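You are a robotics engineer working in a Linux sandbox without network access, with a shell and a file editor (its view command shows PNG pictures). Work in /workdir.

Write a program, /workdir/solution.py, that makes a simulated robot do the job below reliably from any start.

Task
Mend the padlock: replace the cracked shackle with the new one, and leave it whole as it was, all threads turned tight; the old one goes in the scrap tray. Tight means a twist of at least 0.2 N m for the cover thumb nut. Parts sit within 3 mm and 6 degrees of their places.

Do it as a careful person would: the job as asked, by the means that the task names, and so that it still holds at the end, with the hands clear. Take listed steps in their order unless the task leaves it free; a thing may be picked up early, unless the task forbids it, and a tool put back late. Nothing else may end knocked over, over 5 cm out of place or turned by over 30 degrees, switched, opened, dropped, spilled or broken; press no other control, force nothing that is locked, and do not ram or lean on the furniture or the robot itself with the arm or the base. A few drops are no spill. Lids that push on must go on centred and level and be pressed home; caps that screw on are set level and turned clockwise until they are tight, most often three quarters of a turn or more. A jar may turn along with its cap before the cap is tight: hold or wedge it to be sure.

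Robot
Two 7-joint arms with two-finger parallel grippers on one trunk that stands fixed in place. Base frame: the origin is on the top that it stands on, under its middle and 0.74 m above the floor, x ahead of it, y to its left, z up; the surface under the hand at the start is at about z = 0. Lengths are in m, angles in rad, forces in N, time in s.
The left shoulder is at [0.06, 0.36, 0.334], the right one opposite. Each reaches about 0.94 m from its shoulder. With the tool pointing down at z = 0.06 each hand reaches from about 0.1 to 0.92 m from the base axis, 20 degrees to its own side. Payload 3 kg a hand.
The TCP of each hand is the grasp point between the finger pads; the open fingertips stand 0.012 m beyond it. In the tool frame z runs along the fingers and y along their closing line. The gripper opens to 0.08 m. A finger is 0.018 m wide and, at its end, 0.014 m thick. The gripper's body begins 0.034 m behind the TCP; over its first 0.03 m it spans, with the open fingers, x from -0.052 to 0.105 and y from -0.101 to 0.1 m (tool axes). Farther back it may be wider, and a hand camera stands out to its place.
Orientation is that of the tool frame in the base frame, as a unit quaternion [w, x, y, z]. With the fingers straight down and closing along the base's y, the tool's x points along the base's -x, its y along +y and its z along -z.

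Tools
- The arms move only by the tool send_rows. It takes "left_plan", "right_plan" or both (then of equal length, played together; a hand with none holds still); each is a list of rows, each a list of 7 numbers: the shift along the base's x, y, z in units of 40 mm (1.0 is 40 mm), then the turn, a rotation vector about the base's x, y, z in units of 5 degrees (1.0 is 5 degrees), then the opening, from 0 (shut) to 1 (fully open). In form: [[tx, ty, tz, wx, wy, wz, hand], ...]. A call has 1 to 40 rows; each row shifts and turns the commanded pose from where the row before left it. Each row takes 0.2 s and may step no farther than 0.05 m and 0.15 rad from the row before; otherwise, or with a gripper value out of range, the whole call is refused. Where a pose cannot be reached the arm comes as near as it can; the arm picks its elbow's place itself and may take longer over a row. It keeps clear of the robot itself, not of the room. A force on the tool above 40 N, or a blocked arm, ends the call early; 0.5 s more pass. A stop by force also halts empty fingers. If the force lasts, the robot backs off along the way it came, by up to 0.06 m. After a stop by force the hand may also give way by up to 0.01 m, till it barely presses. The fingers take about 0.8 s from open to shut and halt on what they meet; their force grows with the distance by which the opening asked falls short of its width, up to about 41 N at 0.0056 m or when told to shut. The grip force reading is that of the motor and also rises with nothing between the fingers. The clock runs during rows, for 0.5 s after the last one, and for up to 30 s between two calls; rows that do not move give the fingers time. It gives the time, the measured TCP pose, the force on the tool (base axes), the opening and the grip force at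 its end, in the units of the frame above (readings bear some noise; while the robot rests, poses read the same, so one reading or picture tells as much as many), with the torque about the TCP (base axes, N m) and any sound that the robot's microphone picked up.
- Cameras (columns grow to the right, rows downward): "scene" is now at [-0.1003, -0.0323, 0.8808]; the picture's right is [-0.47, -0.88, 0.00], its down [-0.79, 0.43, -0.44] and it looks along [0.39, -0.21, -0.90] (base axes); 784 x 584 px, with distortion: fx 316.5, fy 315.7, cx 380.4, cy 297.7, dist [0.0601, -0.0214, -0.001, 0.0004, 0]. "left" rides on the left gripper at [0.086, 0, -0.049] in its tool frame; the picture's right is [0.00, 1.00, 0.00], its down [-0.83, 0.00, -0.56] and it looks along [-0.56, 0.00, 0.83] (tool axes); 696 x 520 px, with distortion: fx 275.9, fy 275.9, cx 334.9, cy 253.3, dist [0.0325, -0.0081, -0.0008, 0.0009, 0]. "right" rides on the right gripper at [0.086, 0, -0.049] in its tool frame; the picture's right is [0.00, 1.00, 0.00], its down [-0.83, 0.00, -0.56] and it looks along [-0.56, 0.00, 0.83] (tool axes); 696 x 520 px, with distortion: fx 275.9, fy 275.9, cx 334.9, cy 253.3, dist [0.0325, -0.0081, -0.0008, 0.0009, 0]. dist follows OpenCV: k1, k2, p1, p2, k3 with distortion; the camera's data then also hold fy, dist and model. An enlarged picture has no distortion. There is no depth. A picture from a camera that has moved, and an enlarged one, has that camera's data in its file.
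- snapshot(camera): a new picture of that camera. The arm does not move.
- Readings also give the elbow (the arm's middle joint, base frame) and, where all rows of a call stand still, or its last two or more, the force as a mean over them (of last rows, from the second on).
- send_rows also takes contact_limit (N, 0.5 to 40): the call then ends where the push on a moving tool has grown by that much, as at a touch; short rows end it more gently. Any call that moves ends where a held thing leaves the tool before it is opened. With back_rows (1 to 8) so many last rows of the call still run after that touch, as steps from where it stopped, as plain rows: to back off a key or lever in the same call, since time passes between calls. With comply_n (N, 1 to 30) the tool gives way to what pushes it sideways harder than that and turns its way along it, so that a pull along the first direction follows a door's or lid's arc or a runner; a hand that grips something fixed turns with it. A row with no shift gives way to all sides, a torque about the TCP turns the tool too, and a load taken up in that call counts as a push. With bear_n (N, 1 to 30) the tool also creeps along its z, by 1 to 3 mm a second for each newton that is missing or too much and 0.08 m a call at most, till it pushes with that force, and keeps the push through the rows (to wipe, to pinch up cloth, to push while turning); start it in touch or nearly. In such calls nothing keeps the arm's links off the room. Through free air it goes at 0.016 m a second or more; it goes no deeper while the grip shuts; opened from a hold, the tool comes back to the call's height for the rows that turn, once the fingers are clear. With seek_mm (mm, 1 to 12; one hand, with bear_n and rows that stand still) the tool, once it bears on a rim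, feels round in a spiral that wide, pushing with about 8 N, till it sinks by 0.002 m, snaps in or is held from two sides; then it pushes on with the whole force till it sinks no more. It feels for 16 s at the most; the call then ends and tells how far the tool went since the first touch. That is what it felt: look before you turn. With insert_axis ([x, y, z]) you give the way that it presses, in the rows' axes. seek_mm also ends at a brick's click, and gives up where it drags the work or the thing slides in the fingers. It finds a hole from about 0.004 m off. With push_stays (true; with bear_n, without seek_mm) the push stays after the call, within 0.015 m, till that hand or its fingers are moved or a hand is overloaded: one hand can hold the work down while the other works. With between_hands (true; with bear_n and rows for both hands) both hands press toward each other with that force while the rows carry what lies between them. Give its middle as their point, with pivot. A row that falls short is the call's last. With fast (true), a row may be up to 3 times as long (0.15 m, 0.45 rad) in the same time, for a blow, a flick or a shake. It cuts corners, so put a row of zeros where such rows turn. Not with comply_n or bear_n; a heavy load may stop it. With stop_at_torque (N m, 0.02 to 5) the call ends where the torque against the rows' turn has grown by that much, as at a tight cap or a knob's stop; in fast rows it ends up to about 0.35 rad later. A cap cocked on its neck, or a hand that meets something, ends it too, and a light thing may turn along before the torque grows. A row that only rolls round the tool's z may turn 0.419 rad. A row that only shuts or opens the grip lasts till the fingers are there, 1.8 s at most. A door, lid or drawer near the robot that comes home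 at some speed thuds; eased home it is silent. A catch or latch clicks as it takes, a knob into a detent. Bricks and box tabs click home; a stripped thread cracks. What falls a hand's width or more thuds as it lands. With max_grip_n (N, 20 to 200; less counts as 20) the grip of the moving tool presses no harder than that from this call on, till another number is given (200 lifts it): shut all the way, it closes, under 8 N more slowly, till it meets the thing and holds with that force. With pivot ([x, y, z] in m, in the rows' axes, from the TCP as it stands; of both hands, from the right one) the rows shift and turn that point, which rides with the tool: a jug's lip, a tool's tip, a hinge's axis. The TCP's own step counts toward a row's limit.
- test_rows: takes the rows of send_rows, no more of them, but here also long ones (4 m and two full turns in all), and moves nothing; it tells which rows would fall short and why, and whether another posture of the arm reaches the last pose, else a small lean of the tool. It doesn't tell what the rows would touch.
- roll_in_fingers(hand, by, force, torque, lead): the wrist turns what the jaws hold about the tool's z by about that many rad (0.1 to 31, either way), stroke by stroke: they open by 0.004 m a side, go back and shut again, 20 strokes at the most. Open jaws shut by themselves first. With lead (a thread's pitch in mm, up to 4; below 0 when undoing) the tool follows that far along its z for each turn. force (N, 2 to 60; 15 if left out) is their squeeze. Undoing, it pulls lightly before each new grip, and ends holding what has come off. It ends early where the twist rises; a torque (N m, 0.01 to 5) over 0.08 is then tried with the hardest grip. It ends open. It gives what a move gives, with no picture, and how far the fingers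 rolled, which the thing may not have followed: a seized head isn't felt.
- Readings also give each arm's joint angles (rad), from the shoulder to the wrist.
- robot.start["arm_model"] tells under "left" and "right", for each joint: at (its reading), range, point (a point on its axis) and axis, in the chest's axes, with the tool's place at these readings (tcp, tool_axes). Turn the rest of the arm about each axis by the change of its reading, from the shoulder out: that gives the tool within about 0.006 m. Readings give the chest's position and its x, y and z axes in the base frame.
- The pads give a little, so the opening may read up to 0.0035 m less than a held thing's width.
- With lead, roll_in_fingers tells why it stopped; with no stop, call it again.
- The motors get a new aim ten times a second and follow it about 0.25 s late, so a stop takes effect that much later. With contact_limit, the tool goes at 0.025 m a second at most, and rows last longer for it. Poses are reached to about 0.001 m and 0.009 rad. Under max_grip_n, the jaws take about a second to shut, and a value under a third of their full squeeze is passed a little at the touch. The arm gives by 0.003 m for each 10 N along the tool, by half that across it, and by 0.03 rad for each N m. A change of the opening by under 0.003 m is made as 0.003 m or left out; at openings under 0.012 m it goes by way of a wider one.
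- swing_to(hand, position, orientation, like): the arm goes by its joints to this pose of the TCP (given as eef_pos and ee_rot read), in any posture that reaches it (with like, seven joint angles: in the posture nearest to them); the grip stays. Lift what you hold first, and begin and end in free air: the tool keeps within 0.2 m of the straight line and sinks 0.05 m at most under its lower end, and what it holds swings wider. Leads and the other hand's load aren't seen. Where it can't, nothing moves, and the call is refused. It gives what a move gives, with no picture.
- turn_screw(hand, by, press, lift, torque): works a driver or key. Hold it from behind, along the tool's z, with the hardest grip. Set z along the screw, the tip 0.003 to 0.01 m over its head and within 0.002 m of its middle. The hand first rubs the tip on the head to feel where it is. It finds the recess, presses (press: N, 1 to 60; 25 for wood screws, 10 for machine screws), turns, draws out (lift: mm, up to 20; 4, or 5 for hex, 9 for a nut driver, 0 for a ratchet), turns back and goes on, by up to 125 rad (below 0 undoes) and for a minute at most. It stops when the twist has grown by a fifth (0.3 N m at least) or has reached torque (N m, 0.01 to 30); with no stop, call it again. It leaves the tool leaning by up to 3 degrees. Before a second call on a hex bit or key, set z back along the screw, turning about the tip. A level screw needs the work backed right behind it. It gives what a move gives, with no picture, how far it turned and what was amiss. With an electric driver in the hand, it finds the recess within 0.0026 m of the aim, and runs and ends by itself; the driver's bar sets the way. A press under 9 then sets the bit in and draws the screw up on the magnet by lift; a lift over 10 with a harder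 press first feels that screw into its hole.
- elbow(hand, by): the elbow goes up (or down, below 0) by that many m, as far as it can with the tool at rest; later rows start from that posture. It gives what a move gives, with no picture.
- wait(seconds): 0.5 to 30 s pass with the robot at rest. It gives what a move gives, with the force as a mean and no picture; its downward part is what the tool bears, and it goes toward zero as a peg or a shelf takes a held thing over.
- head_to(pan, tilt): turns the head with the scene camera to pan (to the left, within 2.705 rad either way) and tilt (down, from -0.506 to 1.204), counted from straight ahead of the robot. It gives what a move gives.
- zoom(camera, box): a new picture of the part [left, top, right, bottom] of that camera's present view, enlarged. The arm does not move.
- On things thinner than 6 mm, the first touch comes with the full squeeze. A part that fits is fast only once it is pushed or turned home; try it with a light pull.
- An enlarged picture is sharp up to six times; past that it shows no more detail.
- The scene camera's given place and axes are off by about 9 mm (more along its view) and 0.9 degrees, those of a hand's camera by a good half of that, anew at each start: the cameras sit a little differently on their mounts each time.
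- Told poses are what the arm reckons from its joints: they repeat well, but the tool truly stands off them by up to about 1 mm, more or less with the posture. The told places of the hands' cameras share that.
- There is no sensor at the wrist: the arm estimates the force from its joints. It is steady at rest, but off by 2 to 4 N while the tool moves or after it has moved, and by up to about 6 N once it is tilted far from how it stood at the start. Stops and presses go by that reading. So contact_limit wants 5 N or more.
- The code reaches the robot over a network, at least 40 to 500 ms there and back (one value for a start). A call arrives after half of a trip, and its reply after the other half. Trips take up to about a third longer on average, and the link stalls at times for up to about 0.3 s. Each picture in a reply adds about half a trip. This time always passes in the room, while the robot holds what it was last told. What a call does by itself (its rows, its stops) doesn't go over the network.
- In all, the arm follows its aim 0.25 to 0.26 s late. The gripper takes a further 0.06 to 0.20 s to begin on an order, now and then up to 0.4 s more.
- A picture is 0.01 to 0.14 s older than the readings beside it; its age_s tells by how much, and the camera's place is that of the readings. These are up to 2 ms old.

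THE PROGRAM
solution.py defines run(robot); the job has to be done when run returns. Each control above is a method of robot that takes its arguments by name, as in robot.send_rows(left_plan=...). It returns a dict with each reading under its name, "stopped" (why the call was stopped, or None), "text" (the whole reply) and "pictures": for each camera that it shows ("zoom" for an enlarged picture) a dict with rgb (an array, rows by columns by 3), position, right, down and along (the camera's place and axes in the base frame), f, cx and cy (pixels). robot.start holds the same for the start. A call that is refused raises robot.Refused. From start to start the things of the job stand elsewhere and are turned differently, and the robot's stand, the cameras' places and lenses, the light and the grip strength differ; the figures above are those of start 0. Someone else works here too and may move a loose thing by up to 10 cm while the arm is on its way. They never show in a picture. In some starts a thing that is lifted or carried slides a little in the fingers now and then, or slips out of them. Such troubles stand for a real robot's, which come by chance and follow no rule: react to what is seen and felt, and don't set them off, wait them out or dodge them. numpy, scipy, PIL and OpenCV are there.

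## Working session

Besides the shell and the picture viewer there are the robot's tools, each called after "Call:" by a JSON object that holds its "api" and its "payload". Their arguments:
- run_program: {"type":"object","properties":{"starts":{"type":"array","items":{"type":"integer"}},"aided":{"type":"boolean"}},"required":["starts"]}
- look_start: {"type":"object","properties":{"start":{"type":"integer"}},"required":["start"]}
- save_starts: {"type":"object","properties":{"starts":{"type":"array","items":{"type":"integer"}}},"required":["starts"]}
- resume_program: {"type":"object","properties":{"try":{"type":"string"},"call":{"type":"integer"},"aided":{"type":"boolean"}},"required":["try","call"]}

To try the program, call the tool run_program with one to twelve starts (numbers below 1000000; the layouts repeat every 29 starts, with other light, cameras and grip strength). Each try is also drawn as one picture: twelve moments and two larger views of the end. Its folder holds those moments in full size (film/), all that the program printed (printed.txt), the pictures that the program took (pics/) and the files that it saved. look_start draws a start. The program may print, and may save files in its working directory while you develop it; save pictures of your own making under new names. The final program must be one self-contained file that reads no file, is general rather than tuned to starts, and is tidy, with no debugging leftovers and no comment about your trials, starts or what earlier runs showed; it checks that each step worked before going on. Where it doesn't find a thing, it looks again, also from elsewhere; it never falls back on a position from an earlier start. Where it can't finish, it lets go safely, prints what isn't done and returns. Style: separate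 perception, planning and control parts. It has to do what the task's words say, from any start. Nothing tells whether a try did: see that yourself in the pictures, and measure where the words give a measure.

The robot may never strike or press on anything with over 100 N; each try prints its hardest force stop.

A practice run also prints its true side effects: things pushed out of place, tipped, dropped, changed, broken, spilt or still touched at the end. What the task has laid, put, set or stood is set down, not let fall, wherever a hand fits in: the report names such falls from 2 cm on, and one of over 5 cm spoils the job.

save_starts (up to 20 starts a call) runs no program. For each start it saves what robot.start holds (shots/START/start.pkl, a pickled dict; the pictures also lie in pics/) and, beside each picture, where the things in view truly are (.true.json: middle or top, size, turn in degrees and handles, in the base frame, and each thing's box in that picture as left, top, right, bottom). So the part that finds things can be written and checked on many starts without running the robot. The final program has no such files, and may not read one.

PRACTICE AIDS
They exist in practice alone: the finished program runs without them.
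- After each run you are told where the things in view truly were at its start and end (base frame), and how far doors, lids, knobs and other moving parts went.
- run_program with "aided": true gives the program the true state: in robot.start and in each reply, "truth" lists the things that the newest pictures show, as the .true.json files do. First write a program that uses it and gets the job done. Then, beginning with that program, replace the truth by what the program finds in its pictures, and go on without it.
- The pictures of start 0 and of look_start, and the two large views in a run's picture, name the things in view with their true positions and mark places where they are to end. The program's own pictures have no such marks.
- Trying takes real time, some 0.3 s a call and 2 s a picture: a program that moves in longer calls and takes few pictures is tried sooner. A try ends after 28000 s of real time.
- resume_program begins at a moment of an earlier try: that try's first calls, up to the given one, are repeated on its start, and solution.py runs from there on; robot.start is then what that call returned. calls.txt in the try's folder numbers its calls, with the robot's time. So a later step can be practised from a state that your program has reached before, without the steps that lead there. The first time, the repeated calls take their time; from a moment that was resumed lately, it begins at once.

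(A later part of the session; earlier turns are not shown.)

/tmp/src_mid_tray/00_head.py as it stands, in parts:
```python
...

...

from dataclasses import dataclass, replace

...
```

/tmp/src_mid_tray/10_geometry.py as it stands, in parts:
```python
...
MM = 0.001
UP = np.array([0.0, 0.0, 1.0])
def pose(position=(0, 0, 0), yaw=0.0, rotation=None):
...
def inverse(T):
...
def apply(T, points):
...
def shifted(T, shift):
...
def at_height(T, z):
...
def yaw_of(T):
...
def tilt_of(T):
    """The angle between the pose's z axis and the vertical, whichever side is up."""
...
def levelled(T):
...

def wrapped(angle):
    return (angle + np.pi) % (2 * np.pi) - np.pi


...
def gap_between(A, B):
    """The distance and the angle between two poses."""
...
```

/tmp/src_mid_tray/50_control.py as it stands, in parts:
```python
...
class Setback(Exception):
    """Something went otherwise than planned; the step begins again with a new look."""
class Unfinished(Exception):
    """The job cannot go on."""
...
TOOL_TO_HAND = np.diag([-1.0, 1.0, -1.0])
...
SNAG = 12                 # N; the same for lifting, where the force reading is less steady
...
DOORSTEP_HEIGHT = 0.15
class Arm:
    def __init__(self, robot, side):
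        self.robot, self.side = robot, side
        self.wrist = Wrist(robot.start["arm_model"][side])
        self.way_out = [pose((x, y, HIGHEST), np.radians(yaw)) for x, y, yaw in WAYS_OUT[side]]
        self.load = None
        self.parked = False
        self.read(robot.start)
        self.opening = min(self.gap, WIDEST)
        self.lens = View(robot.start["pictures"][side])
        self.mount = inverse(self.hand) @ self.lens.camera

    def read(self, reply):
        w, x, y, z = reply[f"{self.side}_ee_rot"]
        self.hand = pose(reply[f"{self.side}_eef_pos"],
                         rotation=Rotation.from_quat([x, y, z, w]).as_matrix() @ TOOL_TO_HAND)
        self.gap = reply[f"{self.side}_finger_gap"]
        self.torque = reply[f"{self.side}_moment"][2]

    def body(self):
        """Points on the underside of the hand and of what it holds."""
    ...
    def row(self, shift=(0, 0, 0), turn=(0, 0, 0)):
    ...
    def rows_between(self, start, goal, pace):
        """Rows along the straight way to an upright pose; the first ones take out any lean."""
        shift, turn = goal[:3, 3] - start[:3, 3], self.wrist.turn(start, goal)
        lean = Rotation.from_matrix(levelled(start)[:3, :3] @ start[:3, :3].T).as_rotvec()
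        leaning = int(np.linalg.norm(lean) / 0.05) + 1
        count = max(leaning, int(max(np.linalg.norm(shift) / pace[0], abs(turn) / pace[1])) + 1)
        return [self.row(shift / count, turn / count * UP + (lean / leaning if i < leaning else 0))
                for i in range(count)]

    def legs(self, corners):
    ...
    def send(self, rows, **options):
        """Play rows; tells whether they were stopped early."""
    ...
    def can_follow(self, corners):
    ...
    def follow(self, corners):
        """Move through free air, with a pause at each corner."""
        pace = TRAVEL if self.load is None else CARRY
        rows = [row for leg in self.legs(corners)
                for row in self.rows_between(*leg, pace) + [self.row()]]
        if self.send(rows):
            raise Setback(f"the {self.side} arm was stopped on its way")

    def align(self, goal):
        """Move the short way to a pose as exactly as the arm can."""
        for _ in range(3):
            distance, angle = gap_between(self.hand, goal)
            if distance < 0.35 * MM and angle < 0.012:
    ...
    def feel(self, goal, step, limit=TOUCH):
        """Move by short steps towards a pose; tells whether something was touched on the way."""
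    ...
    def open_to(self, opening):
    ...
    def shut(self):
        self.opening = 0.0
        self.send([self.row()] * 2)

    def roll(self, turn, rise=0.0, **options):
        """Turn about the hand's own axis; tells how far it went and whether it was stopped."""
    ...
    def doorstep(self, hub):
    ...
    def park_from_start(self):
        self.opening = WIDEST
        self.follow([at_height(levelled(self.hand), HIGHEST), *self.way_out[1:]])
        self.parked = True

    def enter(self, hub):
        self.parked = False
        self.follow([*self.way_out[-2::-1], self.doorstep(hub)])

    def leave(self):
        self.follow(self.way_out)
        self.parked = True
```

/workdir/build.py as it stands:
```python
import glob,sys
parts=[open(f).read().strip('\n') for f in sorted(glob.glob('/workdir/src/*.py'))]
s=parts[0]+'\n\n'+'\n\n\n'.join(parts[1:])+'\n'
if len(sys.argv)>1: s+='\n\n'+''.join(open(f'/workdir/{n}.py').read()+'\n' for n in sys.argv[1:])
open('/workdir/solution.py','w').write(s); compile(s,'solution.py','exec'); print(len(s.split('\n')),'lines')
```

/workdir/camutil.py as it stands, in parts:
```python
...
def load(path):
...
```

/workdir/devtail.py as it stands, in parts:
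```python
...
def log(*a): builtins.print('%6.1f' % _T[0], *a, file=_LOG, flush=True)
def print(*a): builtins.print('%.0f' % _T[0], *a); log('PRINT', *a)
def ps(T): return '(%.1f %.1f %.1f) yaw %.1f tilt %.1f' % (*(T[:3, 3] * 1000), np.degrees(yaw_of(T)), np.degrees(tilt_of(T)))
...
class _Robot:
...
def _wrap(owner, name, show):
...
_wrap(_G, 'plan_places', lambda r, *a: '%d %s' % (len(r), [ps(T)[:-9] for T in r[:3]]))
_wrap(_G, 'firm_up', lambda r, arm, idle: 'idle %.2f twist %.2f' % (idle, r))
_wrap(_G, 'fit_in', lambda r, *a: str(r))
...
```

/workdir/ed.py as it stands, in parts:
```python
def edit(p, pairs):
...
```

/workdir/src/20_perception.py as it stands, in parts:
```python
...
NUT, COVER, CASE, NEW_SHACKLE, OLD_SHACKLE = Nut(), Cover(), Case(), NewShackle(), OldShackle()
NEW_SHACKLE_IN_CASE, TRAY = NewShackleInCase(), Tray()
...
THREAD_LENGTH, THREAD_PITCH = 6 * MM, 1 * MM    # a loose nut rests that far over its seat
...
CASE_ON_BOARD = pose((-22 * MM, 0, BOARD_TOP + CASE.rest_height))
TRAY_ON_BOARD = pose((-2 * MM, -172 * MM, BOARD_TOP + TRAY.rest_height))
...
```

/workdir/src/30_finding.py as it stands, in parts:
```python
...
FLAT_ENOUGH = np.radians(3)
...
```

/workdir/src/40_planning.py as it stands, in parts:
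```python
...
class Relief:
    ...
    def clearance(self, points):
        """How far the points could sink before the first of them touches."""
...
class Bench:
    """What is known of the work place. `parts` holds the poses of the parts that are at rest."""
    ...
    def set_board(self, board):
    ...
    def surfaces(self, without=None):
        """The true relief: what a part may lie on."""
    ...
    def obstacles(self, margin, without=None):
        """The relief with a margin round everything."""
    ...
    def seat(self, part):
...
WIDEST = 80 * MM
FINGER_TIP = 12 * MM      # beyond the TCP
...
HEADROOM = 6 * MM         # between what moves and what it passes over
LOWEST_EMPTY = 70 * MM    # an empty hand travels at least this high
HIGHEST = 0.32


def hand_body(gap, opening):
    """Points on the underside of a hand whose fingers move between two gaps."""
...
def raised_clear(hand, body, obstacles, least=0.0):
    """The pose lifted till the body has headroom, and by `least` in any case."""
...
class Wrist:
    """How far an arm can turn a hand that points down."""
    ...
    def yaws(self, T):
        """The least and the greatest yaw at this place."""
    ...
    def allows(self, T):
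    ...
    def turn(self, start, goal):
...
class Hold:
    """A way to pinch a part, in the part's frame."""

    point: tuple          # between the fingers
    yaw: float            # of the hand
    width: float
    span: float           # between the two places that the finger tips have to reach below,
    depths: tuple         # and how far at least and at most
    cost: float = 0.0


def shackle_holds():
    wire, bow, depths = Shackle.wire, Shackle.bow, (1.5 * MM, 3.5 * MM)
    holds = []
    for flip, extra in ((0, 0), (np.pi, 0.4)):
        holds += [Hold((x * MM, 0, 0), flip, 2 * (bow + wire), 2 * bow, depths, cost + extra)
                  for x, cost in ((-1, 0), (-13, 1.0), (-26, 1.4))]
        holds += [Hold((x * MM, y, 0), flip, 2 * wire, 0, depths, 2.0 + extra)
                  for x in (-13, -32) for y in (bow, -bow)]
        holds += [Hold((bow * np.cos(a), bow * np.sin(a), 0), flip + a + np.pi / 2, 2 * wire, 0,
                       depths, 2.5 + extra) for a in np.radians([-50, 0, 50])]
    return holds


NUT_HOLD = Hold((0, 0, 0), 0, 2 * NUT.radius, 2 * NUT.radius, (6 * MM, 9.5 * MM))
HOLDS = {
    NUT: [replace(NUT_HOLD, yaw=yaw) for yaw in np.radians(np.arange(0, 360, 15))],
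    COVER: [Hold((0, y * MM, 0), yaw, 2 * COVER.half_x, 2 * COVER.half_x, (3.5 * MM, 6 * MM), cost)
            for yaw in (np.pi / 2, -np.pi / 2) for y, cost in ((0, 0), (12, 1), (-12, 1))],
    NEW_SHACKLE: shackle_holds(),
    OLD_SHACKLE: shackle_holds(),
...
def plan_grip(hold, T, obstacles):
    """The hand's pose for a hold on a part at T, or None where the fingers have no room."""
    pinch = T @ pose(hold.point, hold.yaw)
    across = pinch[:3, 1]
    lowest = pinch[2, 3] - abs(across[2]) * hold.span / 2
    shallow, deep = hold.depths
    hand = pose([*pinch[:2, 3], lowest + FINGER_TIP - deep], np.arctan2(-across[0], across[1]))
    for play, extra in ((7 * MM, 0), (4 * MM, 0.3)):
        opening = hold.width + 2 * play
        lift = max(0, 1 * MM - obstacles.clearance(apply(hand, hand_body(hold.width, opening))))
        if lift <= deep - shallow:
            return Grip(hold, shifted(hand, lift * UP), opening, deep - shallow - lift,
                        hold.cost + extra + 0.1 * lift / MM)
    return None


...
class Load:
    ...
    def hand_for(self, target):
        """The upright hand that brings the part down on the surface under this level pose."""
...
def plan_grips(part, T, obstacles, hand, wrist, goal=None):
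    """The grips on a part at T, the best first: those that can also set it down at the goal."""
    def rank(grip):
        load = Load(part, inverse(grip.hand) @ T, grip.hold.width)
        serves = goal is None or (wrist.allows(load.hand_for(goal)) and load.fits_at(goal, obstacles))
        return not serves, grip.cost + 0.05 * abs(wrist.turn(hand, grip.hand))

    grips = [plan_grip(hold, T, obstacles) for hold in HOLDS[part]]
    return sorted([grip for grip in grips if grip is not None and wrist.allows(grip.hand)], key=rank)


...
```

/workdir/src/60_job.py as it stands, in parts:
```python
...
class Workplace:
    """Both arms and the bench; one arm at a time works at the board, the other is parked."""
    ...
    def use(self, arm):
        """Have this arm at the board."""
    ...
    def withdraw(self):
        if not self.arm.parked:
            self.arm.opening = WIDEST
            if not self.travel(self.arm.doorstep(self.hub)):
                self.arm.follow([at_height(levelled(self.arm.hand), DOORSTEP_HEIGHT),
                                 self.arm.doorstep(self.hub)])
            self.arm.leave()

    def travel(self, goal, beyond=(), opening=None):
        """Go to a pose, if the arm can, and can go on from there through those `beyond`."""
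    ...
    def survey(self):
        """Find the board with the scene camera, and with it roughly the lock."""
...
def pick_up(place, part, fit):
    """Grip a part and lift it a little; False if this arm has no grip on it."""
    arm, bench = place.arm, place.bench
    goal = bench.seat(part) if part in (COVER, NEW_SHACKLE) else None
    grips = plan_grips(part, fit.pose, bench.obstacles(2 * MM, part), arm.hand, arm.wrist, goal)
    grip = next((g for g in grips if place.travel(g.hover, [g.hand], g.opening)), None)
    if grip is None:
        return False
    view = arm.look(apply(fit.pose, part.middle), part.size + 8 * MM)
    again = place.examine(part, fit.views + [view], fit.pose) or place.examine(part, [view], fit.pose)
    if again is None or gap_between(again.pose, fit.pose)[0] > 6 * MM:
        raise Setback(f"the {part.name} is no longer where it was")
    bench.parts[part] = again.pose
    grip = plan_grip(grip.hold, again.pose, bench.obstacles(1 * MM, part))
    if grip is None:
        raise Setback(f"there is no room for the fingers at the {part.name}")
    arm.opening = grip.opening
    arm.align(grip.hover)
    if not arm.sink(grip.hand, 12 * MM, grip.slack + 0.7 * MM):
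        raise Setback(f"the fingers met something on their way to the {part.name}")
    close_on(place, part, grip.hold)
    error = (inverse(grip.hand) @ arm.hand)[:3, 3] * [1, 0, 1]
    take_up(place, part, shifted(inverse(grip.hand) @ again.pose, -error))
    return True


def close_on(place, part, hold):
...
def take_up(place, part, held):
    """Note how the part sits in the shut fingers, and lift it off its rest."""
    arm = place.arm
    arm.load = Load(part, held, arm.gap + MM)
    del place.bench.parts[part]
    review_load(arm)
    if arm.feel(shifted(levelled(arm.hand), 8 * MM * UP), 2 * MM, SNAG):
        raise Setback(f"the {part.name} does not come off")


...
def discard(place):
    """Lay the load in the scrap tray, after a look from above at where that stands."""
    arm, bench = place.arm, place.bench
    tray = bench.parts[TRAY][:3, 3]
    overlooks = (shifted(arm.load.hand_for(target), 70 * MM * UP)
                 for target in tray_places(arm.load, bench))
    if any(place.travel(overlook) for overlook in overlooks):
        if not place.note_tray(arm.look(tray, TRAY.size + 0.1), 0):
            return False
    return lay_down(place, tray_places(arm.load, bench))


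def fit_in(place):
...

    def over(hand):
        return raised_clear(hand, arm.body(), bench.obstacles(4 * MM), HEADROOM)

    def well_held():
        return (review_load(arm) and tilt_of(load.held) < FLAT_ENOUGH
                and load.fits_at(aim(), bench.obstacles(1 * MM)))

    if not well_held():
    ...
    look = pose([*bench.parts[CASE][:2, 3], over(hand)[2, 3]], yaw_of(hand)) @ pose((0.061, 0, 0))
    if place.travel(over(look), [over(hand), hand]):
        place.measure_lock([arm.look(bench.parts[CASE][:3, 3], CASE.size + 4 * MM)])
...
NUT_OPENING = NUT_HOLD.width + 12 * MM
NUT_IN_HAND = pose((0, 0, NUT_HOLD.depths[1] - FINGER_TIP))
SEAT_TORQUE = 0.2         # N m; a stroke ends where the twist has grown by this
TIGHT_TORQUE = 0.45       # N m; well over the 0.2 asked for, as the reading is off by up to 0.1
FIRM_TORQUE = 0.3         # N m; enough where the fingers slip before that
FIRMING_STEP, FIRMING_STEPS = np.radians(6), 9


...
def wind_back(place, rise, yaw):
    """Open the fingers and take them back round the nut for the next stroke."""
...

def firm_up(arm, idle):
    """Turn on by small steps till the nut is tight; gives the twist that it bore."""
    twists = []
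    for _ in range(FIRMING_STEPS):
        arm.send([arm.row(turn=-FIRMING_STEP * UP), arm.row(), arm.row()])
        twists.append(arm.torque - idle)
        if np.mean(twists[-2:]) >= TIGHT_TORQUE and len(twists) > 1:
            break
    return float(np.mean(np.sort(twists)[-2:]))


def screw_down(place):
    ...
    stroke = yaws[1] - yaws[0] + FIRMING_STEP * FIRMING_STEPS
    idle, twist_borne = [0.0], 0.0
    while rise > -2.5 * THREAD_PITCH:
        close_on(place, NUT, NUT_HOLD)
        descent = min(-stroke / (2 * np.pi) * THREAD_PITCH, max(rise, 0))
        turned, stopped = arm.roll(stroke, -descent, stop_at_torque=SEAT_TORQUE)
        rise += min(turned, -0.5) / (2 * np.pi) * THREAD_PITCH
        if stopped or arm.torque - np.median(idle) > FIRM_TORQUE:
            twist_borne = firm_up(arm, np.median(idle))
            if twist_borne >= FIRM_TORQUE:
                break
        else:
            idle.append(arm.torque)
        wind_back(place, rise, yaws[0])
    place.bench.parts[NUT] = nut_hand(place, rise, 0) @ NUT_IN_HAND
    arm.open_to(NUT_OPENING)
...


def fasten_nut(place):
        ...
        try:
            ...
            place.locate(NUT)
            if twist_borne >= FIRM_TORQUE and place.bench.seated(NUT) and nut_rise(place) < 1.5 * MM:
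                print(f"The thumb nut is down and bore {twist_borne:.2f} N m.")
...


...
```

```bash
cd /workdir && for s in 0 3 4 10 15 16 19 24 27 28; do echo "== $s"; python3 - $s <<'E'
import sys,re
L=open(f'/workdir/runs/020_start{sys.argv[1]}/log.txt').read().split('\n')
def g(l):
    return float(re.search(r'Mz (\S+)',l).group(1)),float(re.search(r'yaw (\S+)',l).group(1)),float(re.search(r'gap (\S+)',l).group(1))*1000
out=[]
for i,l in enumerate(L):
    if 'firm_up' in l:
        a,b=g(L[i-1]),g(L[i+1]); out.append('%.2f>%.2f (d %.2f, dyaw %.1f, gap %.1f)'%(a[0],b[0],a[0]-b[0],b[1]-a[1],a[2]))
print('\n'.join(out))
E
done; sed -n 436,446p runs/020_start16/log.txt | cut -c1-330; grep -il "crack\b\|sound\|thud" runs/020_*/log.txt; grep -h -o "\['.*\]$" runs/020_*/log.txt | grep -v "yaw" | cut -c1-150| sort | uniq -c | sort -rn | head
```

```text
== 0
0.50>0.22 (d 0.28, dyaw -0.5, gap 25.0)
== 3
-0.08>-0.05 (d -0.03, dyaw 0.0, gap 24.4)
0.15>-0.01 (d 0.16, dyaw 0.0, gap 24.4)
0.21>-0.03 (d 0.24, dyaw -0.6, gap 25.1)
== 4
-0.01>0.03 (d -0.04, dyaw 0.0, gap 24.5)
0.05>0.03 (d 0.02, dyaw 0.0, gap 24.5)
== 10
0.08>0.08 (d 0.00, dyaw 0.0, gap 24.8)
0.12>0.11 (d 0.01, dyaw 0.0, gap 24.8)
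0.19>0.19 (d 0.00, dyaw 0.0, gap 24.8)
0.13>0.14 (d -0.01, dyaw 0.0, gap 24.4)
0.60>0.18 (d 0.42, dyaw -0.6, gap 24.4)
== 15
-0.02>-0.03 (d 0.01, dyaw 0.0, gap 24.3)
0.22>-0.05 (d 0.27, dyaw -0.5, gap 25.1)
== 16
0.15>0.06 (d 0.09, dyaw 0.4, gap 24.3)
0.08>0.08 (d 0.00, dyaw 0.0, gap 24.3)
0.12>0.14 (d -0.02, dyaw 0.0, gap 25.1)
0.11>0.11 (d 0.00, dyaw 0.0, gap 24.7)
0.15>0.18 (d -0.03, dyaw 0.0, gap 24.7)
0.16>0.16 (d 0.00, dyaw 0.0, gap 24.3)
0.22>0.13 (d 0.09, dyaw -0.4, gap 25.1)
0.23>0.17 (d 0.06, dyaw 0.0, gap 24.7)
== 19
0.32>-0.05 (d 0.37, dyaw -0.6, gap 24.7)
== 24
0.06>0.07 (d -0.01, dyaw 0.0, gap 24.8)
0.24>0.25 (d -0.01, dyaw 0.0, gap 24.8)
-0.04>-0.02 (d -0.02, dyaw 0.0, gap 24.4)
0.09>0.07 (d 0.02, dyaw 0.0, gap 24.4)
0.36>0.10 (d 0.26, dyaw -0.7, gap 24.8)
== 27
0.03>0.02 (d 0.01, dyaw 0.0, gap 24.6)
0.41>0.08 (d 0.33, dyaw -0.5, gap 24.6)
== 28
0.25>0.27 (d -0.02, dyaw 0.0, gap 24.9)
0.01>0.01 (d 0.00, dyaw 0.0, gap 24.6)
0.01>0.00 (d 0.01, dyaw 0.0, gap 24.6)
-0.14>-0.12 (d -0.02, dyaw 0.0, gap 24.6)
-0.02>-0.01 (d -0.01, dyaw 0.0, gap 24.6)
0.20>0.21 (d -0.01, dyaw 0.0, gap 24.9)
0.08>0.09 (d -0.01, dyaw 0.0, gap 24.4)
-0.03>-0.03 (d 0.00, dyaw -0.2, gap 24.9)
0.54>0.18 (d 0.36, dyaw -0.7, gap 24.4)
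 366.8 recognise cover -> (111.6 72.1 19.0) yaw 0.3 tilt 0.0 sup 0.95 flat 
 366.8 examine cover 2 views (111.6 72.1 19.0) yaw 0.3 tilt 0.0 sup 0.95 flat
 367.7    . 281 r 1  (111.3 71.8 69.7) yaw 90.3 tilt 0.4 F [1.2, 2.1, 1.9] Mz 0.14 gap 0.0699 0.0 q7 5  
 368.5    . 282 r 1  (112.2 71.9 69.7) yaw 90.3 tilt 0.2 F [-0.7, 2.0, 0.0] Mz 0.15 gap 0.0699 0.1 q7 5  
 369.3    . 283 r 1  (111.6 73.1 70.1) yaw 90.3 tilt 0.4 F [0.0, -0.9, 0.6] Mz 0.13 gap 0.0699 0.0 q7 6  
 371.6    . 284 r 9 {'contact_limit': 6} (111.5 71.7 37.0) yaw 90.3 tilt 0.2 F [-0.7, -2.3, 0.1] Mz 0.13 gap 0.0699 0.1 q7 9  
 374.8    . 285 r 13 {'contact_limit': 6} (111.2 71.5 25.7) yaw 90.3 tilt 0.2 F [1.0, -0.7, 0.9] Mz 0.14 gap 0.0699 0.1 q7 11  
 374.8 sink True goal (111.6 72.1 25.0) yaw 90.3 off [-0.4 -0.6  0.7]
 375.7    . 286 r 2  (111.5 71.7 26.0) yaw 90.3 tilt 0.1 F [0.0, -0.1, 0.4] Mz 0.14 gap 0.0562 6.8 q7 11 stopped in row 1 (right hand): the force on the tool passed its limit at 40 N (the readings are from after the stop); the commanded pose is now the measured one 
 375.7    # 287 zoom {'camera': 'right', 'box': [184, 239, 476, 457]}
 375.7       TRUTH padlock cover [0.111, 0.071, 0.015] -90.0 0
```

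```bash
cd /workdir && awk '$1>365 && $1<400' runs/020_start21/log.txt | grep "   [.?]" | cut -c1-130 | head -24; cat > exptail.py <<'E'
def run(robot):
    R=_Robot(robot); place=Workplace(R); L,Rt=place.left,place.right
    L.park_from_start(); Rt.park_from_start(); place.survey()
    def st(a,tag):
        r=robot.wait(seconds=0.5); a.read(r); builtins.print(tag,ps(a.hand),r[a.side+'_elbow'],np.round(r[a.side+'_joint angles'],2))
    def tests(a):
        up=at_height(levelled(a.hand),HIGHEST); d=a.doorstep(place.hub)
        for name,route in (('door',[at_height(levelled(a.hand),.15),d]),('door+out',[at_height(levelled(a.hand),.15),d,*a.way_out]),('up,out0',[up,*a.way_out]),('up,out1',[up,*a.way_out[1:]])):
            builtins.print('   ',name,a.can_follow(route))
    for a,pts in ((L,[(.32,.11,.105,-7),(.278,.157,.07,-7),(.278,.157,.04,-7),(.278,.157,.09,-7),(.318,.112,.107,-7)]),):
        st(a,'parked'); place.use(a); st(a,'entered')
        for rep in range(4):
            for x,y,z,yaw in pts:
                ok=place.travel(pose((x,y,z),np.radians(yaw)))
            st(a,'rep %d %s'%(rep,ok)); tests(a)
        for by in (0.05,0.1,-0.25):
            r=robot.elbow(hand=a.side,by=by); builtins.print(r['text'][-160:].replace('\n','|')); st(a,'elbow %g'%by); tests(a)
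        up=at_height(levelled(a.hand),HIGHEST)
        if a.can_follow([up,*a.way_out[1:]]):
            a.follow([up,*a.way_out[1:]]); st(a,'out'); builtins.print(a.can_follow([*a.way_out[-2::-1],a.doorstep(place.hub)]))
            a.enter(place.hub); st(a,'in'); tests(a)
E
python3 build.py devtail exptail
```

```text
 365.4    . 274 r 2  (277.5 152.9 25.9) yaw -1.1 tilt 0.3 F [-0.3, 1.5, 2.1] Mz -0.04 gap 0.0122 37.7 q7 65  
 366.4    . 275 r 1  (277.5 152.9 25.8) yaw -1.1 tilt 0.3 F [-0.4, 1.1, 2.1] Mz -0.03 gap 0.0221 0.2 q7 65  
 367.6    . 276 r 3  (277.5 152.2 90.1) yaw -1.1 tilt 0.3 F [-0.2, -0.8, 0.6] Mz -0.05 gap 0.0221 0.0 q7 65  
 369.3    . 278 r 5  (321.6 113.2 96.7) yaw -1.1 tilt 0.0 F [0.8, 1.2, 0.0] Mz 0.13 gap 0.08 0.1 q7 59  
 372.3    . 281 r 10  (194.4 0.6 149.8) yaw 45.2 tilt 0.0 F [1.1, 0.0, -1.1] Mz 0.11 gap 0.08 0.0 q7 24  
 376.9    . 282 r 20  (460.1 -480.5 320.2) yaw -0.1 tilt 0.3 F [0.5, 0.7, 0.9] Mz -0.01 gap 0.08 0.0 q7 3  
 383.1    . 284 l 27  (195.5 0.3 149.7) yaw -45.1 tilt 0.3 F [0.2, 2.4, -1.0] Mz 0.08 gap 0.08 0.1 q7 29  
 385.0    . 286 l 5  (285.5 112.3 84.4) yaw -15.1 tilt 0.4 F [1.2, 1.5, -0.7] Mz 0.34 gap 0.08 0.0 q7 32  
 386.6    . 289 l 3  (277.8 153.2 71.6) yaw -1.6 tilt 0.3 F [1.3, 1.4, -0.5] Mz 0.07 gap 0.0237 0.0 q7 42  
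 387.7    . 291 l 1  (277.1 152.6 71.1) yaw -2.1 tilt 0.3 F [0.6, 1.5, 0.2] Mz 0.07 gap 0.0237 0.1 q7 38  
 388.5    . 292 l 1  (278.0 154.1 70.9) yaw -2.2 tilt 0.3 F [0.1, 0.9, 0.0] Mz 0.22 gap 0.0237 0.1 q7 38  
 389.3    . 293 l 1  (277.6 152.4 71.0) yaw -2.1 tilt 0.5 F [0.3, 2.0, 0.1] Mz 0.15 gap 0.0237 0.0 q7 43  
 391.7    . 294 l 9 {'contact_limit': 6} (276.8 153.5 37.4) yaw -1.8 tilt 0.2 F [1.5, -0.2, -0.5] Mz 0.22 gap 0.0237 0.0 q7 2  
 394.7    . 295 l 12 {'contact_limit': 6} (278.5 153.1 26.7) yaw -1.8 tilt 0.2 F [2.0, -0.2, -1.1] Mz 0.21 gap 0.0237 0.1 q7 -5  
 395.9    . 296 l 2  (278.7 153.1 26.7) yaw -1.8 tilt 0.3 F [2.8, 0.1, -1.0] Mz 0.24 gap 0.012 37.2 q7 -5  
 396.9    . 297 l 1  (278.5 153.1 26.7) yaw -1.8 tilt 0.4 F [2.2, 0.0, -1.4] Mz 0.16 gap 0.0221 0.0 q7 -6  
 398.7    . 298 l 3  (277.9 153.6 90.2) yaw -1.8 tilt 0.3 F [0.7, 1.8, -2.0] Mz 0.14 gap 0.0221 0.0 q7 59  
2132 lines
```

Call:
{"api": "run_program", "payload": {"starts": [21], "aided": true}}

```text
start 21: the program ran to its end; ended at 91 s after 96 calls; force stops 0; side effects: none; picture: runs/021_start21/film.png
truly, at the start (base frame, m): new shackle middle [0.277, 0.111, 0.014], turned 1.0 degrees; padlock cover middle [0.158, -0.03, 0.031], turned -90.0 degrees; cover thumb nut middle [0.147, -0.03, 0.042], turned -90.0 degrees; cracked shackle middle [0.183, -0.03, 0.021], turned -90.0 degrees; mend scrap top [0.178, -0.202, 0.015], turned -90.0 degrees; padlock leaflet middle [0.458, -0.009, 0.133], turned -81.0 degrees; scrap tray middle [0.178, -0.202, 0.023], turned -90.0 degrees
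truly, at the end (base frame, m): new shackle middle [0.277, 0.111, 0.014], turned 1.0 degrees; mend scrap top [0.178, -0.202, 0.015], turned -90.0 degrees; padlock repair board middle [0.18, -0.03, 0.01], turned -90.0 degrees; scrap tray middle [0.178, -0.202, 0.023], turned -90.0 degrees; padlock leaflet middle [0.458, -0.009, 0.133], turned -81.0 degrees
parked (249.7 780.0 320.3) yaw 59.9 tilt 0.1 [0.007, 0.39, 0.655] [-0.46 -0.31 -0.66  2.37 -0.22  1.03  0.07]
entered (185.3 -20.2 150.2) yaw -45.0 tilt 0.1 [0.057, 0.2991, 0.655] [ 0.59 -0.1   0.69  2.72  0.13  0.5   0.37]
rep 0 True (317.9 112.2 107.1) yaw -6.9 tilt 0.1 [0.1019, 0.3021, 0.6531] [ 0.05 -0.05  0.75  2.86  0.11  0.32  0.56]
    door True
    door+out True
    up,out0 True
    up,out1 True
rep 1 True (317.9 111.7 107.3) yaw -7.5 tilt 0.4 [0.0969, 0.296, 0.652] [-0.2  -0.06  1.01  2.85  0.18  0.33  0.5 ]
    door True
    door+out True
    up,out0 True
    up,out1 True
rep 2 True (317.7 112.3 107.4) yaw -7.0 tilt 0.3 [0.0869, 0.287, 0.6509] [-0.39 -0.1   1.22  2.86  0.29  0.33  0.44]
    door True
    door+out True
    up,out0 True
    up,out1 True
rep 3 True (317.8 111.5 107.9) yaw -7.0 tilt 0.3 [-0.0469, 0.18, 0.585] [-0.63 -0.64  1.64  2.76  1.14  0.71 -0.13]
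    door True
    door+out True
    up,out0 True
    up,out1 True
: [0.0149, -0.371, 0.6569]|chest position: [0.0, -0.0001, 0.334]|chest axes: [[1.0, 0.0, 0.0], [0.0, 1.0, 0.0], [0.0, 0.0, 1.0]]|head pan, tilt: [-0.002, 1.199]
elbow 0.05 (317.9 111.4 107.9) yaw -7.1 tilt 0.3 [0.0192, 0.2281, 0.63] [-0.63 -0.35  1.59  2.8   0.83  0.48  0.07]
    door True
    door+out True
    up,out0 True
    up,out1 True
: [0.0149, -0.371, 0.6569]|chest position: [0.0, -0.0001, 0.334]|chest axes: [[1.0, 0.0, 0.0], [0.0, 1.0, 0.0], [0.0, 0.0, 1.0]]|head pan, tilt: [-0.002, 1.199]
elbow 0.1 (317.9 111.3 107.8) yaw -7.1 tilt 0.3 [0.0601, 0.2621, 0.6461] [-0.58 -0.19  1.48  2.83  0.52  0.38  0.28]
    door True
    door+out True
    up,out0 True
    up,out1 True
: [0.0149, -0.371, 0.6569]|chest position: [0.0, -0.0001, 0.334]|chest axes: [[1.0, 0.0, 0.0], [0.0, 1.0, 0.0], [0.0, 0.0, 1.0]]|head pan, tilt: [-0.002, 1.199]
elbow -0.25 (318.0 111.5 107.6) yaw -7.0 tilt 0.3 [-0.112, 0.139, 0.502] [-0.61 -0.99  1.64  2.73  1.36  1.02 -0.24]
    door True
    door+out True
    up,out0 True
    up,out1 True
out (249.4 780.0 319.8) yaw 60.0 tilt 0.3 [0.096, 0.3472, 0.6578] [-1.61 -0.27  0.44  2.38  0.14  1.01 -0.21]
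True
in (184.3 -19.9 150.5) yaw -44.8 tilt 0.3 [-0.1381, 0.246, 0.5679] [-0.15 -0.75  1.53  2.64  1.06  0.9  -0.26]
    door True
    door+out True
    up,out0 True
    up,out1 True
```

```bash
cd /workdir && python3 - <<'E'
from ed import edit
edit('src/50_control.py',[
("""        self.parked = False
        self.read(robot.start)
""","""        self.parked = False
        self.rest_posture = None
        self.read(robot.start)
"""),
("""        self.torque = reply[f"{self.side}_moment"][2]
""","""        self.torque = reply[f"{self.side}_moment"][2]
        self.joints = np.array(reply[f"{self.side}_joint angles"])
"""),
("""        if self.send(rows):
            raise Setback(f"the {self.side} arm was stopped on its way")

    def align""","""        if self.send(rows):
            raise Setback(f"the {self.side} arm was stopped on its way")
        distance, angle = gap_between(self.hand, corners[-1])
        if distance > 10 * MM or angle > 0.1:
            raise Setback(f"the {self.side} arm fell short of its goal")

    def align"""),
("""        self.opening = 0.0
        self.send([self.row()] * 2)
""","""        self.opening = 0.0
        if self.send([self.row()] * 2):
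            self.send([self.row()] * 2)
"""),
("""        self.follow([at_height(levelled(self.hand), HIGHEST), *self.way_out[1:]])
        self.parked = True

    def enter(self, hub):
        self.parked = False
        self.follow([*self.way_out[-2::-1], self.doorstep(hub)])

    def leave(self):
        self.follow(self.way_out)
        self.parked = True
""","""        self.follow([at_height(levelled(self.hand), HIGHEST), *self.way_out[1:]])
        self.parked, self.rest_posture = True, self.joints

    def enter(self, hub):
        self.parked = False
        self.follow([*self.way_out[-2::-1], self.doorstep(hub)])

    def leave(self):
        \"\"\"Go straight up and out of the other arm's way; False if the arm has no way there.\"\"\"
        up = at_height(levelled(self.hand), HIGHEST)
        routes = ([up, *self.way_out], [up, *self.way_out[1:]])
        route = next(filter(self.can_follow, routes), None)
        if route is not None:
            self.follow(route)
            self.parked = True
            self.resume_posture()
        return self.parked

    def resume_posture(self):
        \"\"\"Undo the drift of the elbow that comes of working close to the shoulder.\"\"\"
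        if np.abs(self.joints - self.rest_posture).max() > 0.7:
            x, y, z, w = Rotation.from_matrix(self.hand[:3, :3] @ TOOL_TO_HAND).as_quat().tolist()
            with suppress(self.robot.Refused):
                self.read(self.robot.swing_to(hand=self.side, position=self.hand[:3, 3].tolist(),
                                              orientation=[w, x, y, z], like=self.rest_posture.tolist()))

    def raise_elbow(self):
        with suppress(self.robot.Refused):
            self.read(self.robot.elbow(hand=self.side, by=0.15))
"""),
])
edit('src/00_head.py',[("from dataclasses","from contextlib import suppress\nfrom dataclasses")])
edit('src/60_job.py',[
("""        if not self.arm.parked:
            self.arm.opening = WIDEST
            if not self.travel(self.arm.doorstep(self.hub)):
                self.arm.follow([at_height(levelled(self.arm.hand), DOORSTEP_HEIGHT),
                                 self.arm.doorstep(self.hub)])
            self.arm.leave()
""","""        \"\"\"Park the arm that is at the board.\"\"\"
        arm = self.arm
        for _ in range(3):
            if arm.parked:
                return
            with suppress(Setback):
                self.travel(arm.doorstep(self.hub), opening=WIDEST)
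                arm.leave()
            if not arm.parked:
                arm.raise_elbow()
        if not arm.parked:
            raise Unfinished(f"the {arm.side} arm does not get out of the way")
"""),
("""    overlooks = (shifted(arm.load.hand_for(target), 70 * MM * UP)""","""    overlooks = (shifted(arm.load.hand_for(target), (TRAY.height + 4 * MM) * UP)"""),
("""    def over(hand):
        return raised_clear(hand, arm.body(), bench.obstacles(4 * MM), HEADROOM)
""","""    def over(hand, least=HEADROOM):
        return raised_clear(hand, arm.body(), bench.obstacles(4 * MM), least)
"""),
("if place.travel(over(look), [over(hand), hand]):","if place.travel(over(look, 0), [over(hand), hand]):"),
("""SEAT_TORQUE = 0.2         # N m; a stroke ends where the twist has grown by this
TIGHT_TORQUE = 0.45       # N m; well over the 0.2 asked for, as the reading is off by up to 0.1
FIRM_TORQUE = 0.3         # N m; enough where the fingers slip before that
FIRMING_STEP, FIRMING_STEPS = np.radians(6), 9
""","""SEAT_TORQUE = 0.2         # N m; a stroke ends where the twist reading has grown by this
LOOSE_TORQUE = 0.1        # N m; a nut that bears less still runs free
TIGHT_TORQUE = 0.26       # N m; the 0.2 asked for and a margin for the measurement
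FIRMING_STEP, FIRMING_STEPS = np.radians(8), 9
"""),
("""def firm_up(arm, idle):
    \"\"\"Turn on by small steps till the nut is tight; gives the twist that it bore.\"\"\"
    twists = []
    for _ in range(FIRMING_STEPS):
        arm.send([arm.row(turn=-FIRMING_STEP * UP), arm.row(), arm.row()])
        twists.append(arm.torque - idle)
        if np.mean(twists[-2:]) >= TIGHT_TORQUE and len(twists) > 1:
            break
    return float(np.mean(np.sort(twists)[-2:]))
""","""def firm_up(place):
    \"\"\"Turn on by small steps till the nut is tight or proves loose; gives the twist that it bore twice.

    The torque reading changes with each motion of the arm, so a step's twist is taken from how
    far the reading drops as the fingers open.
    \"\"\"
    arm, twists = place.arm, []
    for step in range(FIRMING_STEPS):
        close_on(place, NUT, NUT_HOLD)
        arm.send([arm.row(turn=-FIRMING_STEP * UP), arm.row(), arm.row()])
        wound = arm.torque
        arm.open_to(NUT_OPENING)
        twists = sorted([*twists, wound - arm.torque], reverse=True)
        if step >= 1 and twists[1] >= TIGHT_TORQUE or step >= 2 and twists[0] < LOOSE_TORQUE:
            break
    return twists[1]
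"""),
("""    idle, twist_borne = [0.0], 0.0
    while rise > -2.5 * THREAD_PITCH:
        close_on(place, NUT, NUT_HOLD)
        descent = min(-stroke / (2 * np.pi) * THREAD_PITCH, max(rise, 0))
        turned, stopped = arm.roll(stroke, -descent, stop_at_torque=SEAT_TORQUE)
        rise += min(turned, -0.5) / (2 * np.pi) * THREAD_PITCH
        if stopped or arm.torque - np.median(idle) > FIRM_TORQUE:
            twist_borne = firm_up(arm, np.median(idle))
            if twist_borne >= FIRM_TORQUE:
                break
        else:
            idle.append(arm.torque)
        wind_back(place, rise, yaws[0])
""","""    twist_borne = 0.0
    while rise > -2.5 * THREAD_PITCH:
        close_on(place, NUT, NUT_HOLD)
        before = arm.hand
        descent = min(-stroke / (2 * np.pi) * THREAD_PITCH, max(rise, 0))
        _, stopped = arm.roll(stroke, -descent, stop_at_torque=SEAT_TORQUE)
        if stopped or rise < THREAD_PITCH:
            twist_borne = firm_up(place)
            if twist_borne >= TIGHT_TORQUE:
                break
        rise += min(arm.wrist.turn(before, arm.hand), -0.5) / (2 * np.pi) * THREAD_PITCH
        wind_back(place, rise, yaws[0])
"""),
("if twist_borne >= FIRM_TORQUE and place","if twist_borne >= TIGHT_TORQUE and place"),
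])
edit('src/40_planning.py',[
("""        holds += [Hold((bow * np.cos(a), bow * np.sin(a), 0), flip + a + np.pi / 2, 2 * wire, 0,
                       depths, 2.5 + extra) for a in np.radians([-50, 0, 50])]
""","""        holds += [Hold(apply(pose(yaw=a), (bow - bulge / 2, 0, 0)), flip + a + np.pi / 2,
                       2 * wire + bulge, 0, depths, 2.5 + extra) for a in np.radians([-50, 0, 50])]
"""),
("""    holds = []
    for flip""","""    bulge = 2.6 * MM      # of the bow over the width of a finger
    holds = []
    for flip"""),
])
edit('devtail.py',[("_wrap(_G, 'firm_up', lambda r, arm, idle: 'idle %.2f twist %.2f' % (idle, r))","_wrap(_G, 'firm_up', lambda r, p: 'twist %.2f' % r)\n_wrap(Arm, 'resume_posture', lambda r, s: '%s %s' % (s.joints.round(2), s.rest_posture.round(2)))")])
E
python3 build.py devtail
cat > /tmp/t14.py <<'E'
import sys; sys.path.insert(0,'/workdir')
from dev import *
import pickle,time
from scipy.optimize import minimize
d=pickle.load(open('/workdir/shots/0/start.pkl','rb')); WL,WR=Wrist(d['arm_model']['left']),Wrist(d['arm_model']['right'])
rng=np.random.default_rng(1)
def settle(part,xy,yaw,S):
    body=part.body()-part.middle
    def z(t):
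        R=Rotation.from_rotvec([t[0],t[1],0]).as_matrix()@pose(yaw=yaw)[:3,:3]
        P=body@R.T+[*xy,0]; return -S.clearance(P),R
    best=np.zeros(2); zb=z(best)[0]
    for step in (0.04,0.04,0.02,0.01):
        for it in range(30):
            c=[best+step*np.array([np.cos(a),np.sin(a)]) for a in np.arange(0,6.28,0.3927)]; v=[z(t)[0] for t in c]
            if min(v)<zb-1e-6: zb=min(v); best=c[int(np.argmin(v))]
            else: break
    h,R=z(best); return pose([*xy,h],rotation=R)@pose(-part.middle)
def cases(N):
  for i in range(N):
    B=Bench(); B.set_board(pose((0.18,-0.03,0))); B.parts[CASE]=B.board@CASE_ON_BOARD; B.parts[TRAY]=B.board@TRAY_ON_BOARD
    nut=pose(([.153,.053,.024],[.242,-.072,.024],[.215,.05,.024])[rng.choice(3,p=[.6,.2,.2])])
    cov=pose((.13,.065,.019),.5) if nut[0,3]>.2 and nut[1,3]>0 else pose(([.242,.053,.019],[.254,-.095,.019])[rng.choice(2,p=[.7,.3]) if nut[1,3]>0 else 0],rng.choice([0,.5]))
    new=pose((rng.uniform(.1,.27),rng.uniform(.13,.2),.016),rng.uniform(-3,3))
    part=(COVER,NEW_SHACKLE,OLD_SHACKLE,NUT)[i%4]; s=rng.uniform()
    if part is COVER: B.parts[NUT]=nut; B.parts[OLD_SHACKLE]=B.seat(OLD_SHACKLE); a,b=B.seat(COVER),cov
    if part is NUT: B.parts[COVER]=B.seat(COVER); B.parts[OLD_SHACKLE]=B.seat(OLD_SHACKLE); a,b=B.seat(NUT),nut
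    if part is OLD_SHACKLE: B.parts[NUT]=nut; B.parts[COVER]=cov; a,b=B.seat(part),pose((.178,-.185,0),-np.pi/2)
    if part is NEW_SHACKLE: B.parts[NUT]=nut; B.parts[COVER]=cov; a,b=B.seat(part),new
    xy=((1-s)*apply(a,part.middle)+s*apply(b,part.middle))[:2]+rng.normal(0,.004,2); yaw=yaw_of(a)+s*wrapped(yaw_of(b)-yaw_of(a))+rng.normal(0,.1)
    yield part,settle(part,xy,yaw,B.surfaces(part)),{k.name:v for k,v in B.parts.items()}
import os
if not os.path.exists('/tmp/drops.pkl'): pickle.dump([(p.name,T,P) for p,T,P in cases(400)],open('/tmp/drops.pkl','wb'))
PN={p.name:p for p in (NUT,COVER,CASE,TRAY,NEW_SHACKLE,OLD_SHACKLE)}; st={}
for n,T,P in pickle.load(open('/tmp/drops.pkl','rb')):
    part=PN[n]; B=Bench(); B.set_board(pose((0.18,-0.03,0))); B.parts={PN[k]:v for k,v in P.items()}
    e=st.setdefault(n,[0,0,0,[]]); e[0]+=1
    if tilt_of(T)>np.radians(40): e[1]+=1; continue
    G=GRIPS(part,T,B) if 'GRIPS' in globals() else plan_grips(part,T,B.obstacles(2*MM,part),pose((.19,0,.15)),WR)
    if not G: e[2]+=1; e[3].append(ps(T))
for n,e in st.items(): print(n,'n',e[0],'steep',e[1],'nogrip',e[2]); print('   '+'\n   '.join(e[3][:int(sys.argv[1])]))
E
time python3 /tmp/t14.py 8
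```

```text
2150 lines
cover n 100 steep 0 nogrip 18
   [213.91 -66.91  29.85] yaw -5.8 tilt 14.3
   [214.7   32.67  24.62] yaw 23.7 tilt 6.9
   [204.79   8.66  31.01] yaw 17.6 tilt 16.1
   [203.81  15.95  30.04] yaw 10.1 tilt 14.2
   [208.38  18.49  29.1 ] yaw 12.9 tilt 13.1
   [190.31   1.62  35.33] yaw 13.5 tilt 13.9
   [201.57  17.11  30.56] yaw 15.1 tilt 15.6
   [192.31  -4.43  35.76] yaw 2.9 tilt 14.5
new shackle n 100 steep 0 nogrip 2
   [190.22   6.48  23.29] yaw 21.7 tilt 19.3
   [187.83 147.94  19.08] yaw 100.8 tilt 2.7
cracked shackle n 100 steep 0 nogrip 0
   
thumb nut n 100 steep 9 nogrip 0
   
real	0m14.197s
user	0m12.899s
sys	0m1.469s
```

```bash
cd /workdir && cat > /tmp/t15.py <<'E'
import sys
s=open('/tmp/t14.py').read()
head,tail=s.split("PN={p.name")
exec(head)
def tilted(hold,T,O,share):
    lean=Rotation.from_matrix(T[:3,:3]@levelled(T)[:3,:3].T).as_rotvec()
    L=Rotation.from_rotvec(share*lean).as_matrix()
    F=pose(rotation=L); Tl=inverse(F)@T
    pinch=Tl@pose(hold.point,hold.yaw); across=pinch[:3,1]; lowest=pinch[2,3]-abs(across[2])*hold.span/2
    sh,deep=hold.depths
    for play in PLAYS:
      opening=min(hold.width+2*play,WIDEST)
      for depth in np.linspace(deep,sh,4):
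        hand=F@pose([*pinch[:2,3],lowest+FINGER_TIP-depth],np.arctan2(-across[0],across[1]))
        if O.clearance(apply(hand,hand_body(hold.width,opening)))>=1*MM: return True
    return False
for name,fine,longside,shares,PLAYS,margin in (('fine',1,0,[0],(7e-3,4e-3),2),('fine+long',1,1,[0],(7e-3,4e-3),2),('fine+tilt',1,0,[0,1],(7e-3,4e-3),2),('tilt',0,0,[0,1],(7e-3,4e-3),2),('all',1,1,[0,1],(7e-3,4e-3),2),('fine+tilt tight',1,0,[0,1],(7e-3,2.5e-3),1)):
    H=dict(HOLDS)
    if fine: H[COVER]=[Hold((0,y*MM,0),np.pi/2,.056,.056,(3.5*MM,6*MM)) for y in range(-24,25,4)]
    if longside: H[COVER]=H[COVER]+[Hold((x*MM,0,0),0,.076,.076,(3.5*MM,6*MM)) for x in range(-16,17,4)]
    def GRIPS(part,T,B):
        O=B.obstacles(margin*MM,part); return any(tilted(h,T,O,s) for s in shares for h in H[part])
    print('==',name); sys.argv=['',0]; exec("PN={p.name"+tail.replace("print('   '+","(''+"))
E
python3 /tmp/t15.py | grep -v "cracked\|thumb"
```

```text
== fine
cover n 100 steep 0 nogrip 9
new shackle n 100 steep 0 nogrip 2
== fine+long
cover n 100 steep 0 nogrip 3
new shackle n 100 steep 0 nogrip 2
== fine+tilt
cover n 100 steep 0 nogrip 1
new shackle n 100 steep 0 nogrip 2
== tilt
cover n 100 steep 0 nogrip 2
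new shackle n 100 steep 0 nogrip 2
== all
cover n 100 steep 0 nogrip 0
new shackle n 100 steep 0 nogrip 2
== fine+tilt tight
cover n 100 steep 0 nogrip 1
new shackle n 100 steep 0 nogrip 2
```

```bash
cd /workdir && python3 - <<'E'
from ed import edit
edit('src/10_geometry.py',[
("""def wrapped(angle):""","""def lean_of(T):
    \"\"\"The rotation vector that takes the levelled pose to this one.\"\"\"
    return Rotation.from_matrix(T[:3, :3] @ levelled(T)[:3, :3].T).as_rotvec()


def wrapped(angle):"""),
])
edit('src/50_control.py',[
("""        \"\"\"Rows along the straight way to an upright pose; the first ones take out any lean.\"\"\"
        shift, turn = goal[:3, 3] - start[:3, 3], self.wrist.turn(start, goal)
        lean = Rotation.from_matrix(levelled(start)[:3, :3] @ start[:3, :3].T).as_rotvec()
        leaning = int(np.linalg.norm(lean) / 0.05) + 1
        count = max(leaning, int(max(np.linalg.norm(shift) / pace[0], abs(turn) / pace[1])) + 1)
        return [self.row(shift / count, turn / count * UP + (lean / leaning if i < leaning else 0))
                for i in range(count)]
""","""        \"\"\"Rows along the straight way to a pose, turning the way that the wrist allows.\"\"\"
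        shift, turn = goal[:3, 3] - start[:3, 3], self.wrist.turn(start, goal)
        lean = lean_of(goal) - lean_of(start)
        angle = abs(turn) + np.linalg.norm(lean)
        count = int(max(np.linalg.norm(shift) / pace[0], angle / pace[1])) + 1
        share = np.linspace(0, 1, count + 1)[:, None]
        turns = Rotation.from_rotvec(lean_of(start) + share * lean) * Rotation.from_rotvec(share * turn * UP)
        return [self.row(shift / count, step) for step in (turns[1:] * turns[:-1].inv()).as_rotvec()]
"""),
])
edit('src/40_planning.py',[
("""        holds += [Hold((x * MM, y, 0), flip, 2 * wire, 0, depths, 2.0 + extra)
                  for x in (-13, -32) for y in (bow, -bow)]
""","""        holds += [Hold((x * MM, y, 0), flip, 2 * wire, 0, depths, cost + extra)
                  for x, cost in ((-13, 2), (-32, 2), (-22, 2.1), (-3, 2.4), (-42, 3)) for y in (bow, -bow)]
"""),
("for a in np.radians([-50, 0, 50])]","for a in np.radians([-50, -25, 0, 25, 50])]"),
("""NUT_HOLD = Hold(""","""def cover_holds():
    width, length, depths = 2 * COVER.half_x, 2 * COVER.half_y, (3.5 * MM, 6 * MM)
    holds = []
    for flip in (0, np.pi):
        holds += [Hold((0, y * MM, 0), flip + np.pi / 2, width, width, depths, abs(y) / 12)
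                  for y in range(-24, 25, 4)]
        holds += [Hold((x * MM, 0, 0), flip, length, length, depths, 4 + abs(x) / 12)
                  for x in range(-16, 17, 8)]
    return holds


NUT_HOLD = Hold("""),
("""    COVER: [Hold((0, y * MM, 0), yaw, 2 * COVER.half_x, 2 * COVER.half_x, (3.5 * MM, 6 * MM), cost)
            for yaw in (np.pi / 2, -np.pi / 2) for y, cost in ((0, 0), (12, 1), (-12, 1))],
""","""    COVER: cover_holds(),
"""),
("""    cost: float = 0.0


def shackle_holds""","""    cost: float = 0.0
    leaning: bool = False  # whether the hand leans as the part does


def shackle_holds"""),
("""    pinch = T @ pose(hold.point, hold.yaw)
    across = pinch[:3, 1]
    lowest = pinch[2, 3] - abs(across[2]) * hold.span / 2
    shallow, deep = hold.depths
    hand = pose([*pinch[:2, 3], lowest + FINGER_TIP - deep], np.arctan2(-across[0], across[1]))
    for play, extra in ((7 * MM, 0), (4 * MM, 0.3)):
        opening = hold.width + 2 * play
""","""    pinch = T @ pose(hold.point, hold.yaw)
    shallow, deep = hold.depths
    if hold.leaning:
        hand = pinch @ pose((0, 0, FINGER_TIP - deep))
    else:
        across = pinch[:3, 1]
        lowest = pinch[2, 3] - abs(across[2]) * hold.span / 2
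        hand = pose([*pinch[:2, 3], lowest + FINGER_TIP - deep], np.arctan2(-across[0], across[1]))
    for play, extra in ((7 * MM, 0), (4 * MM, 0.3)):
        opening = min(hold.width + 2 * play, WIDEST)
"""),
("""    grips = [plan_grip(hold, T, obstacles) for hold in HOLDS[part]]
""","""    holds = HOLDS[part]
    if FLAT_ENOUGH < tilt_of(T) < GREATEST_LEAN:
        holds = ([replace(hold, leaning=True) for hold in holds]
                 + [replace(hold, cost=hold.cost + 1.5) for hold in holds])
    grips = [plan_grip(hold, T, obstacles) for hold in holds]
"""),
("""HIGHEST = 0.32
""","""HIGHEST = 0.32
GREATEST_LEAN = np.radians(28)
"""),
])
edit('src/60_job.py',[
("""    grip = next((g for g in grips if place.travel(g.hover, [g.hand], g.opening)), None)
""","""    reached = (g for g in grips if place.travel(levelled(g.hover), [g.hover, g.hand], g.opening))
    grip = next(reached, None)
"""),
("""    if arm.feel(shifted(levelled(arm.hand), 8 * MM * UP), 2 * MM, SNAG):
        raise Setback(f"the {part.name} does not come off")
""","""    lift = 8 * MM + part.size * np.sin(tilt_of(arm.hand))
    if arm.feel(shifted(arm.hand, lift * UP), 2 * MM, SNAG):
        raise Setback(f"the {part.name} does not come off")
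    if tilt_of(arm.hand) > FLAT_ENOUGH / 2:
        arm.follow([levelled(arm.hand)])
"""),
])
E
python3 build.py devtail; python3 /tmp/t14.py 5; python3 /tmp/t4.py | grep -v tray | cut -d' ' -f1,5,15- | awk '{print $1,$2,$(NF-4),$(NF-3),$(NF-2),$(NF-1)}' | tr '\n' ';'
```

```text
2179 lines
cover n 100 steep 0 nogrip 0
   
new shackle n 100 steep 0 nogrip 1
   [187.83 147.94  19.08] yaw 100.8 tilt 2.7
cracked shackle n 100 steep 0 nogrip 0
   
thumb nut n 100 steep 9 nogrip 0
   awk: cmd. line:1: (FILENAME=- FNR=1) fatal: attempt to access field -3
```

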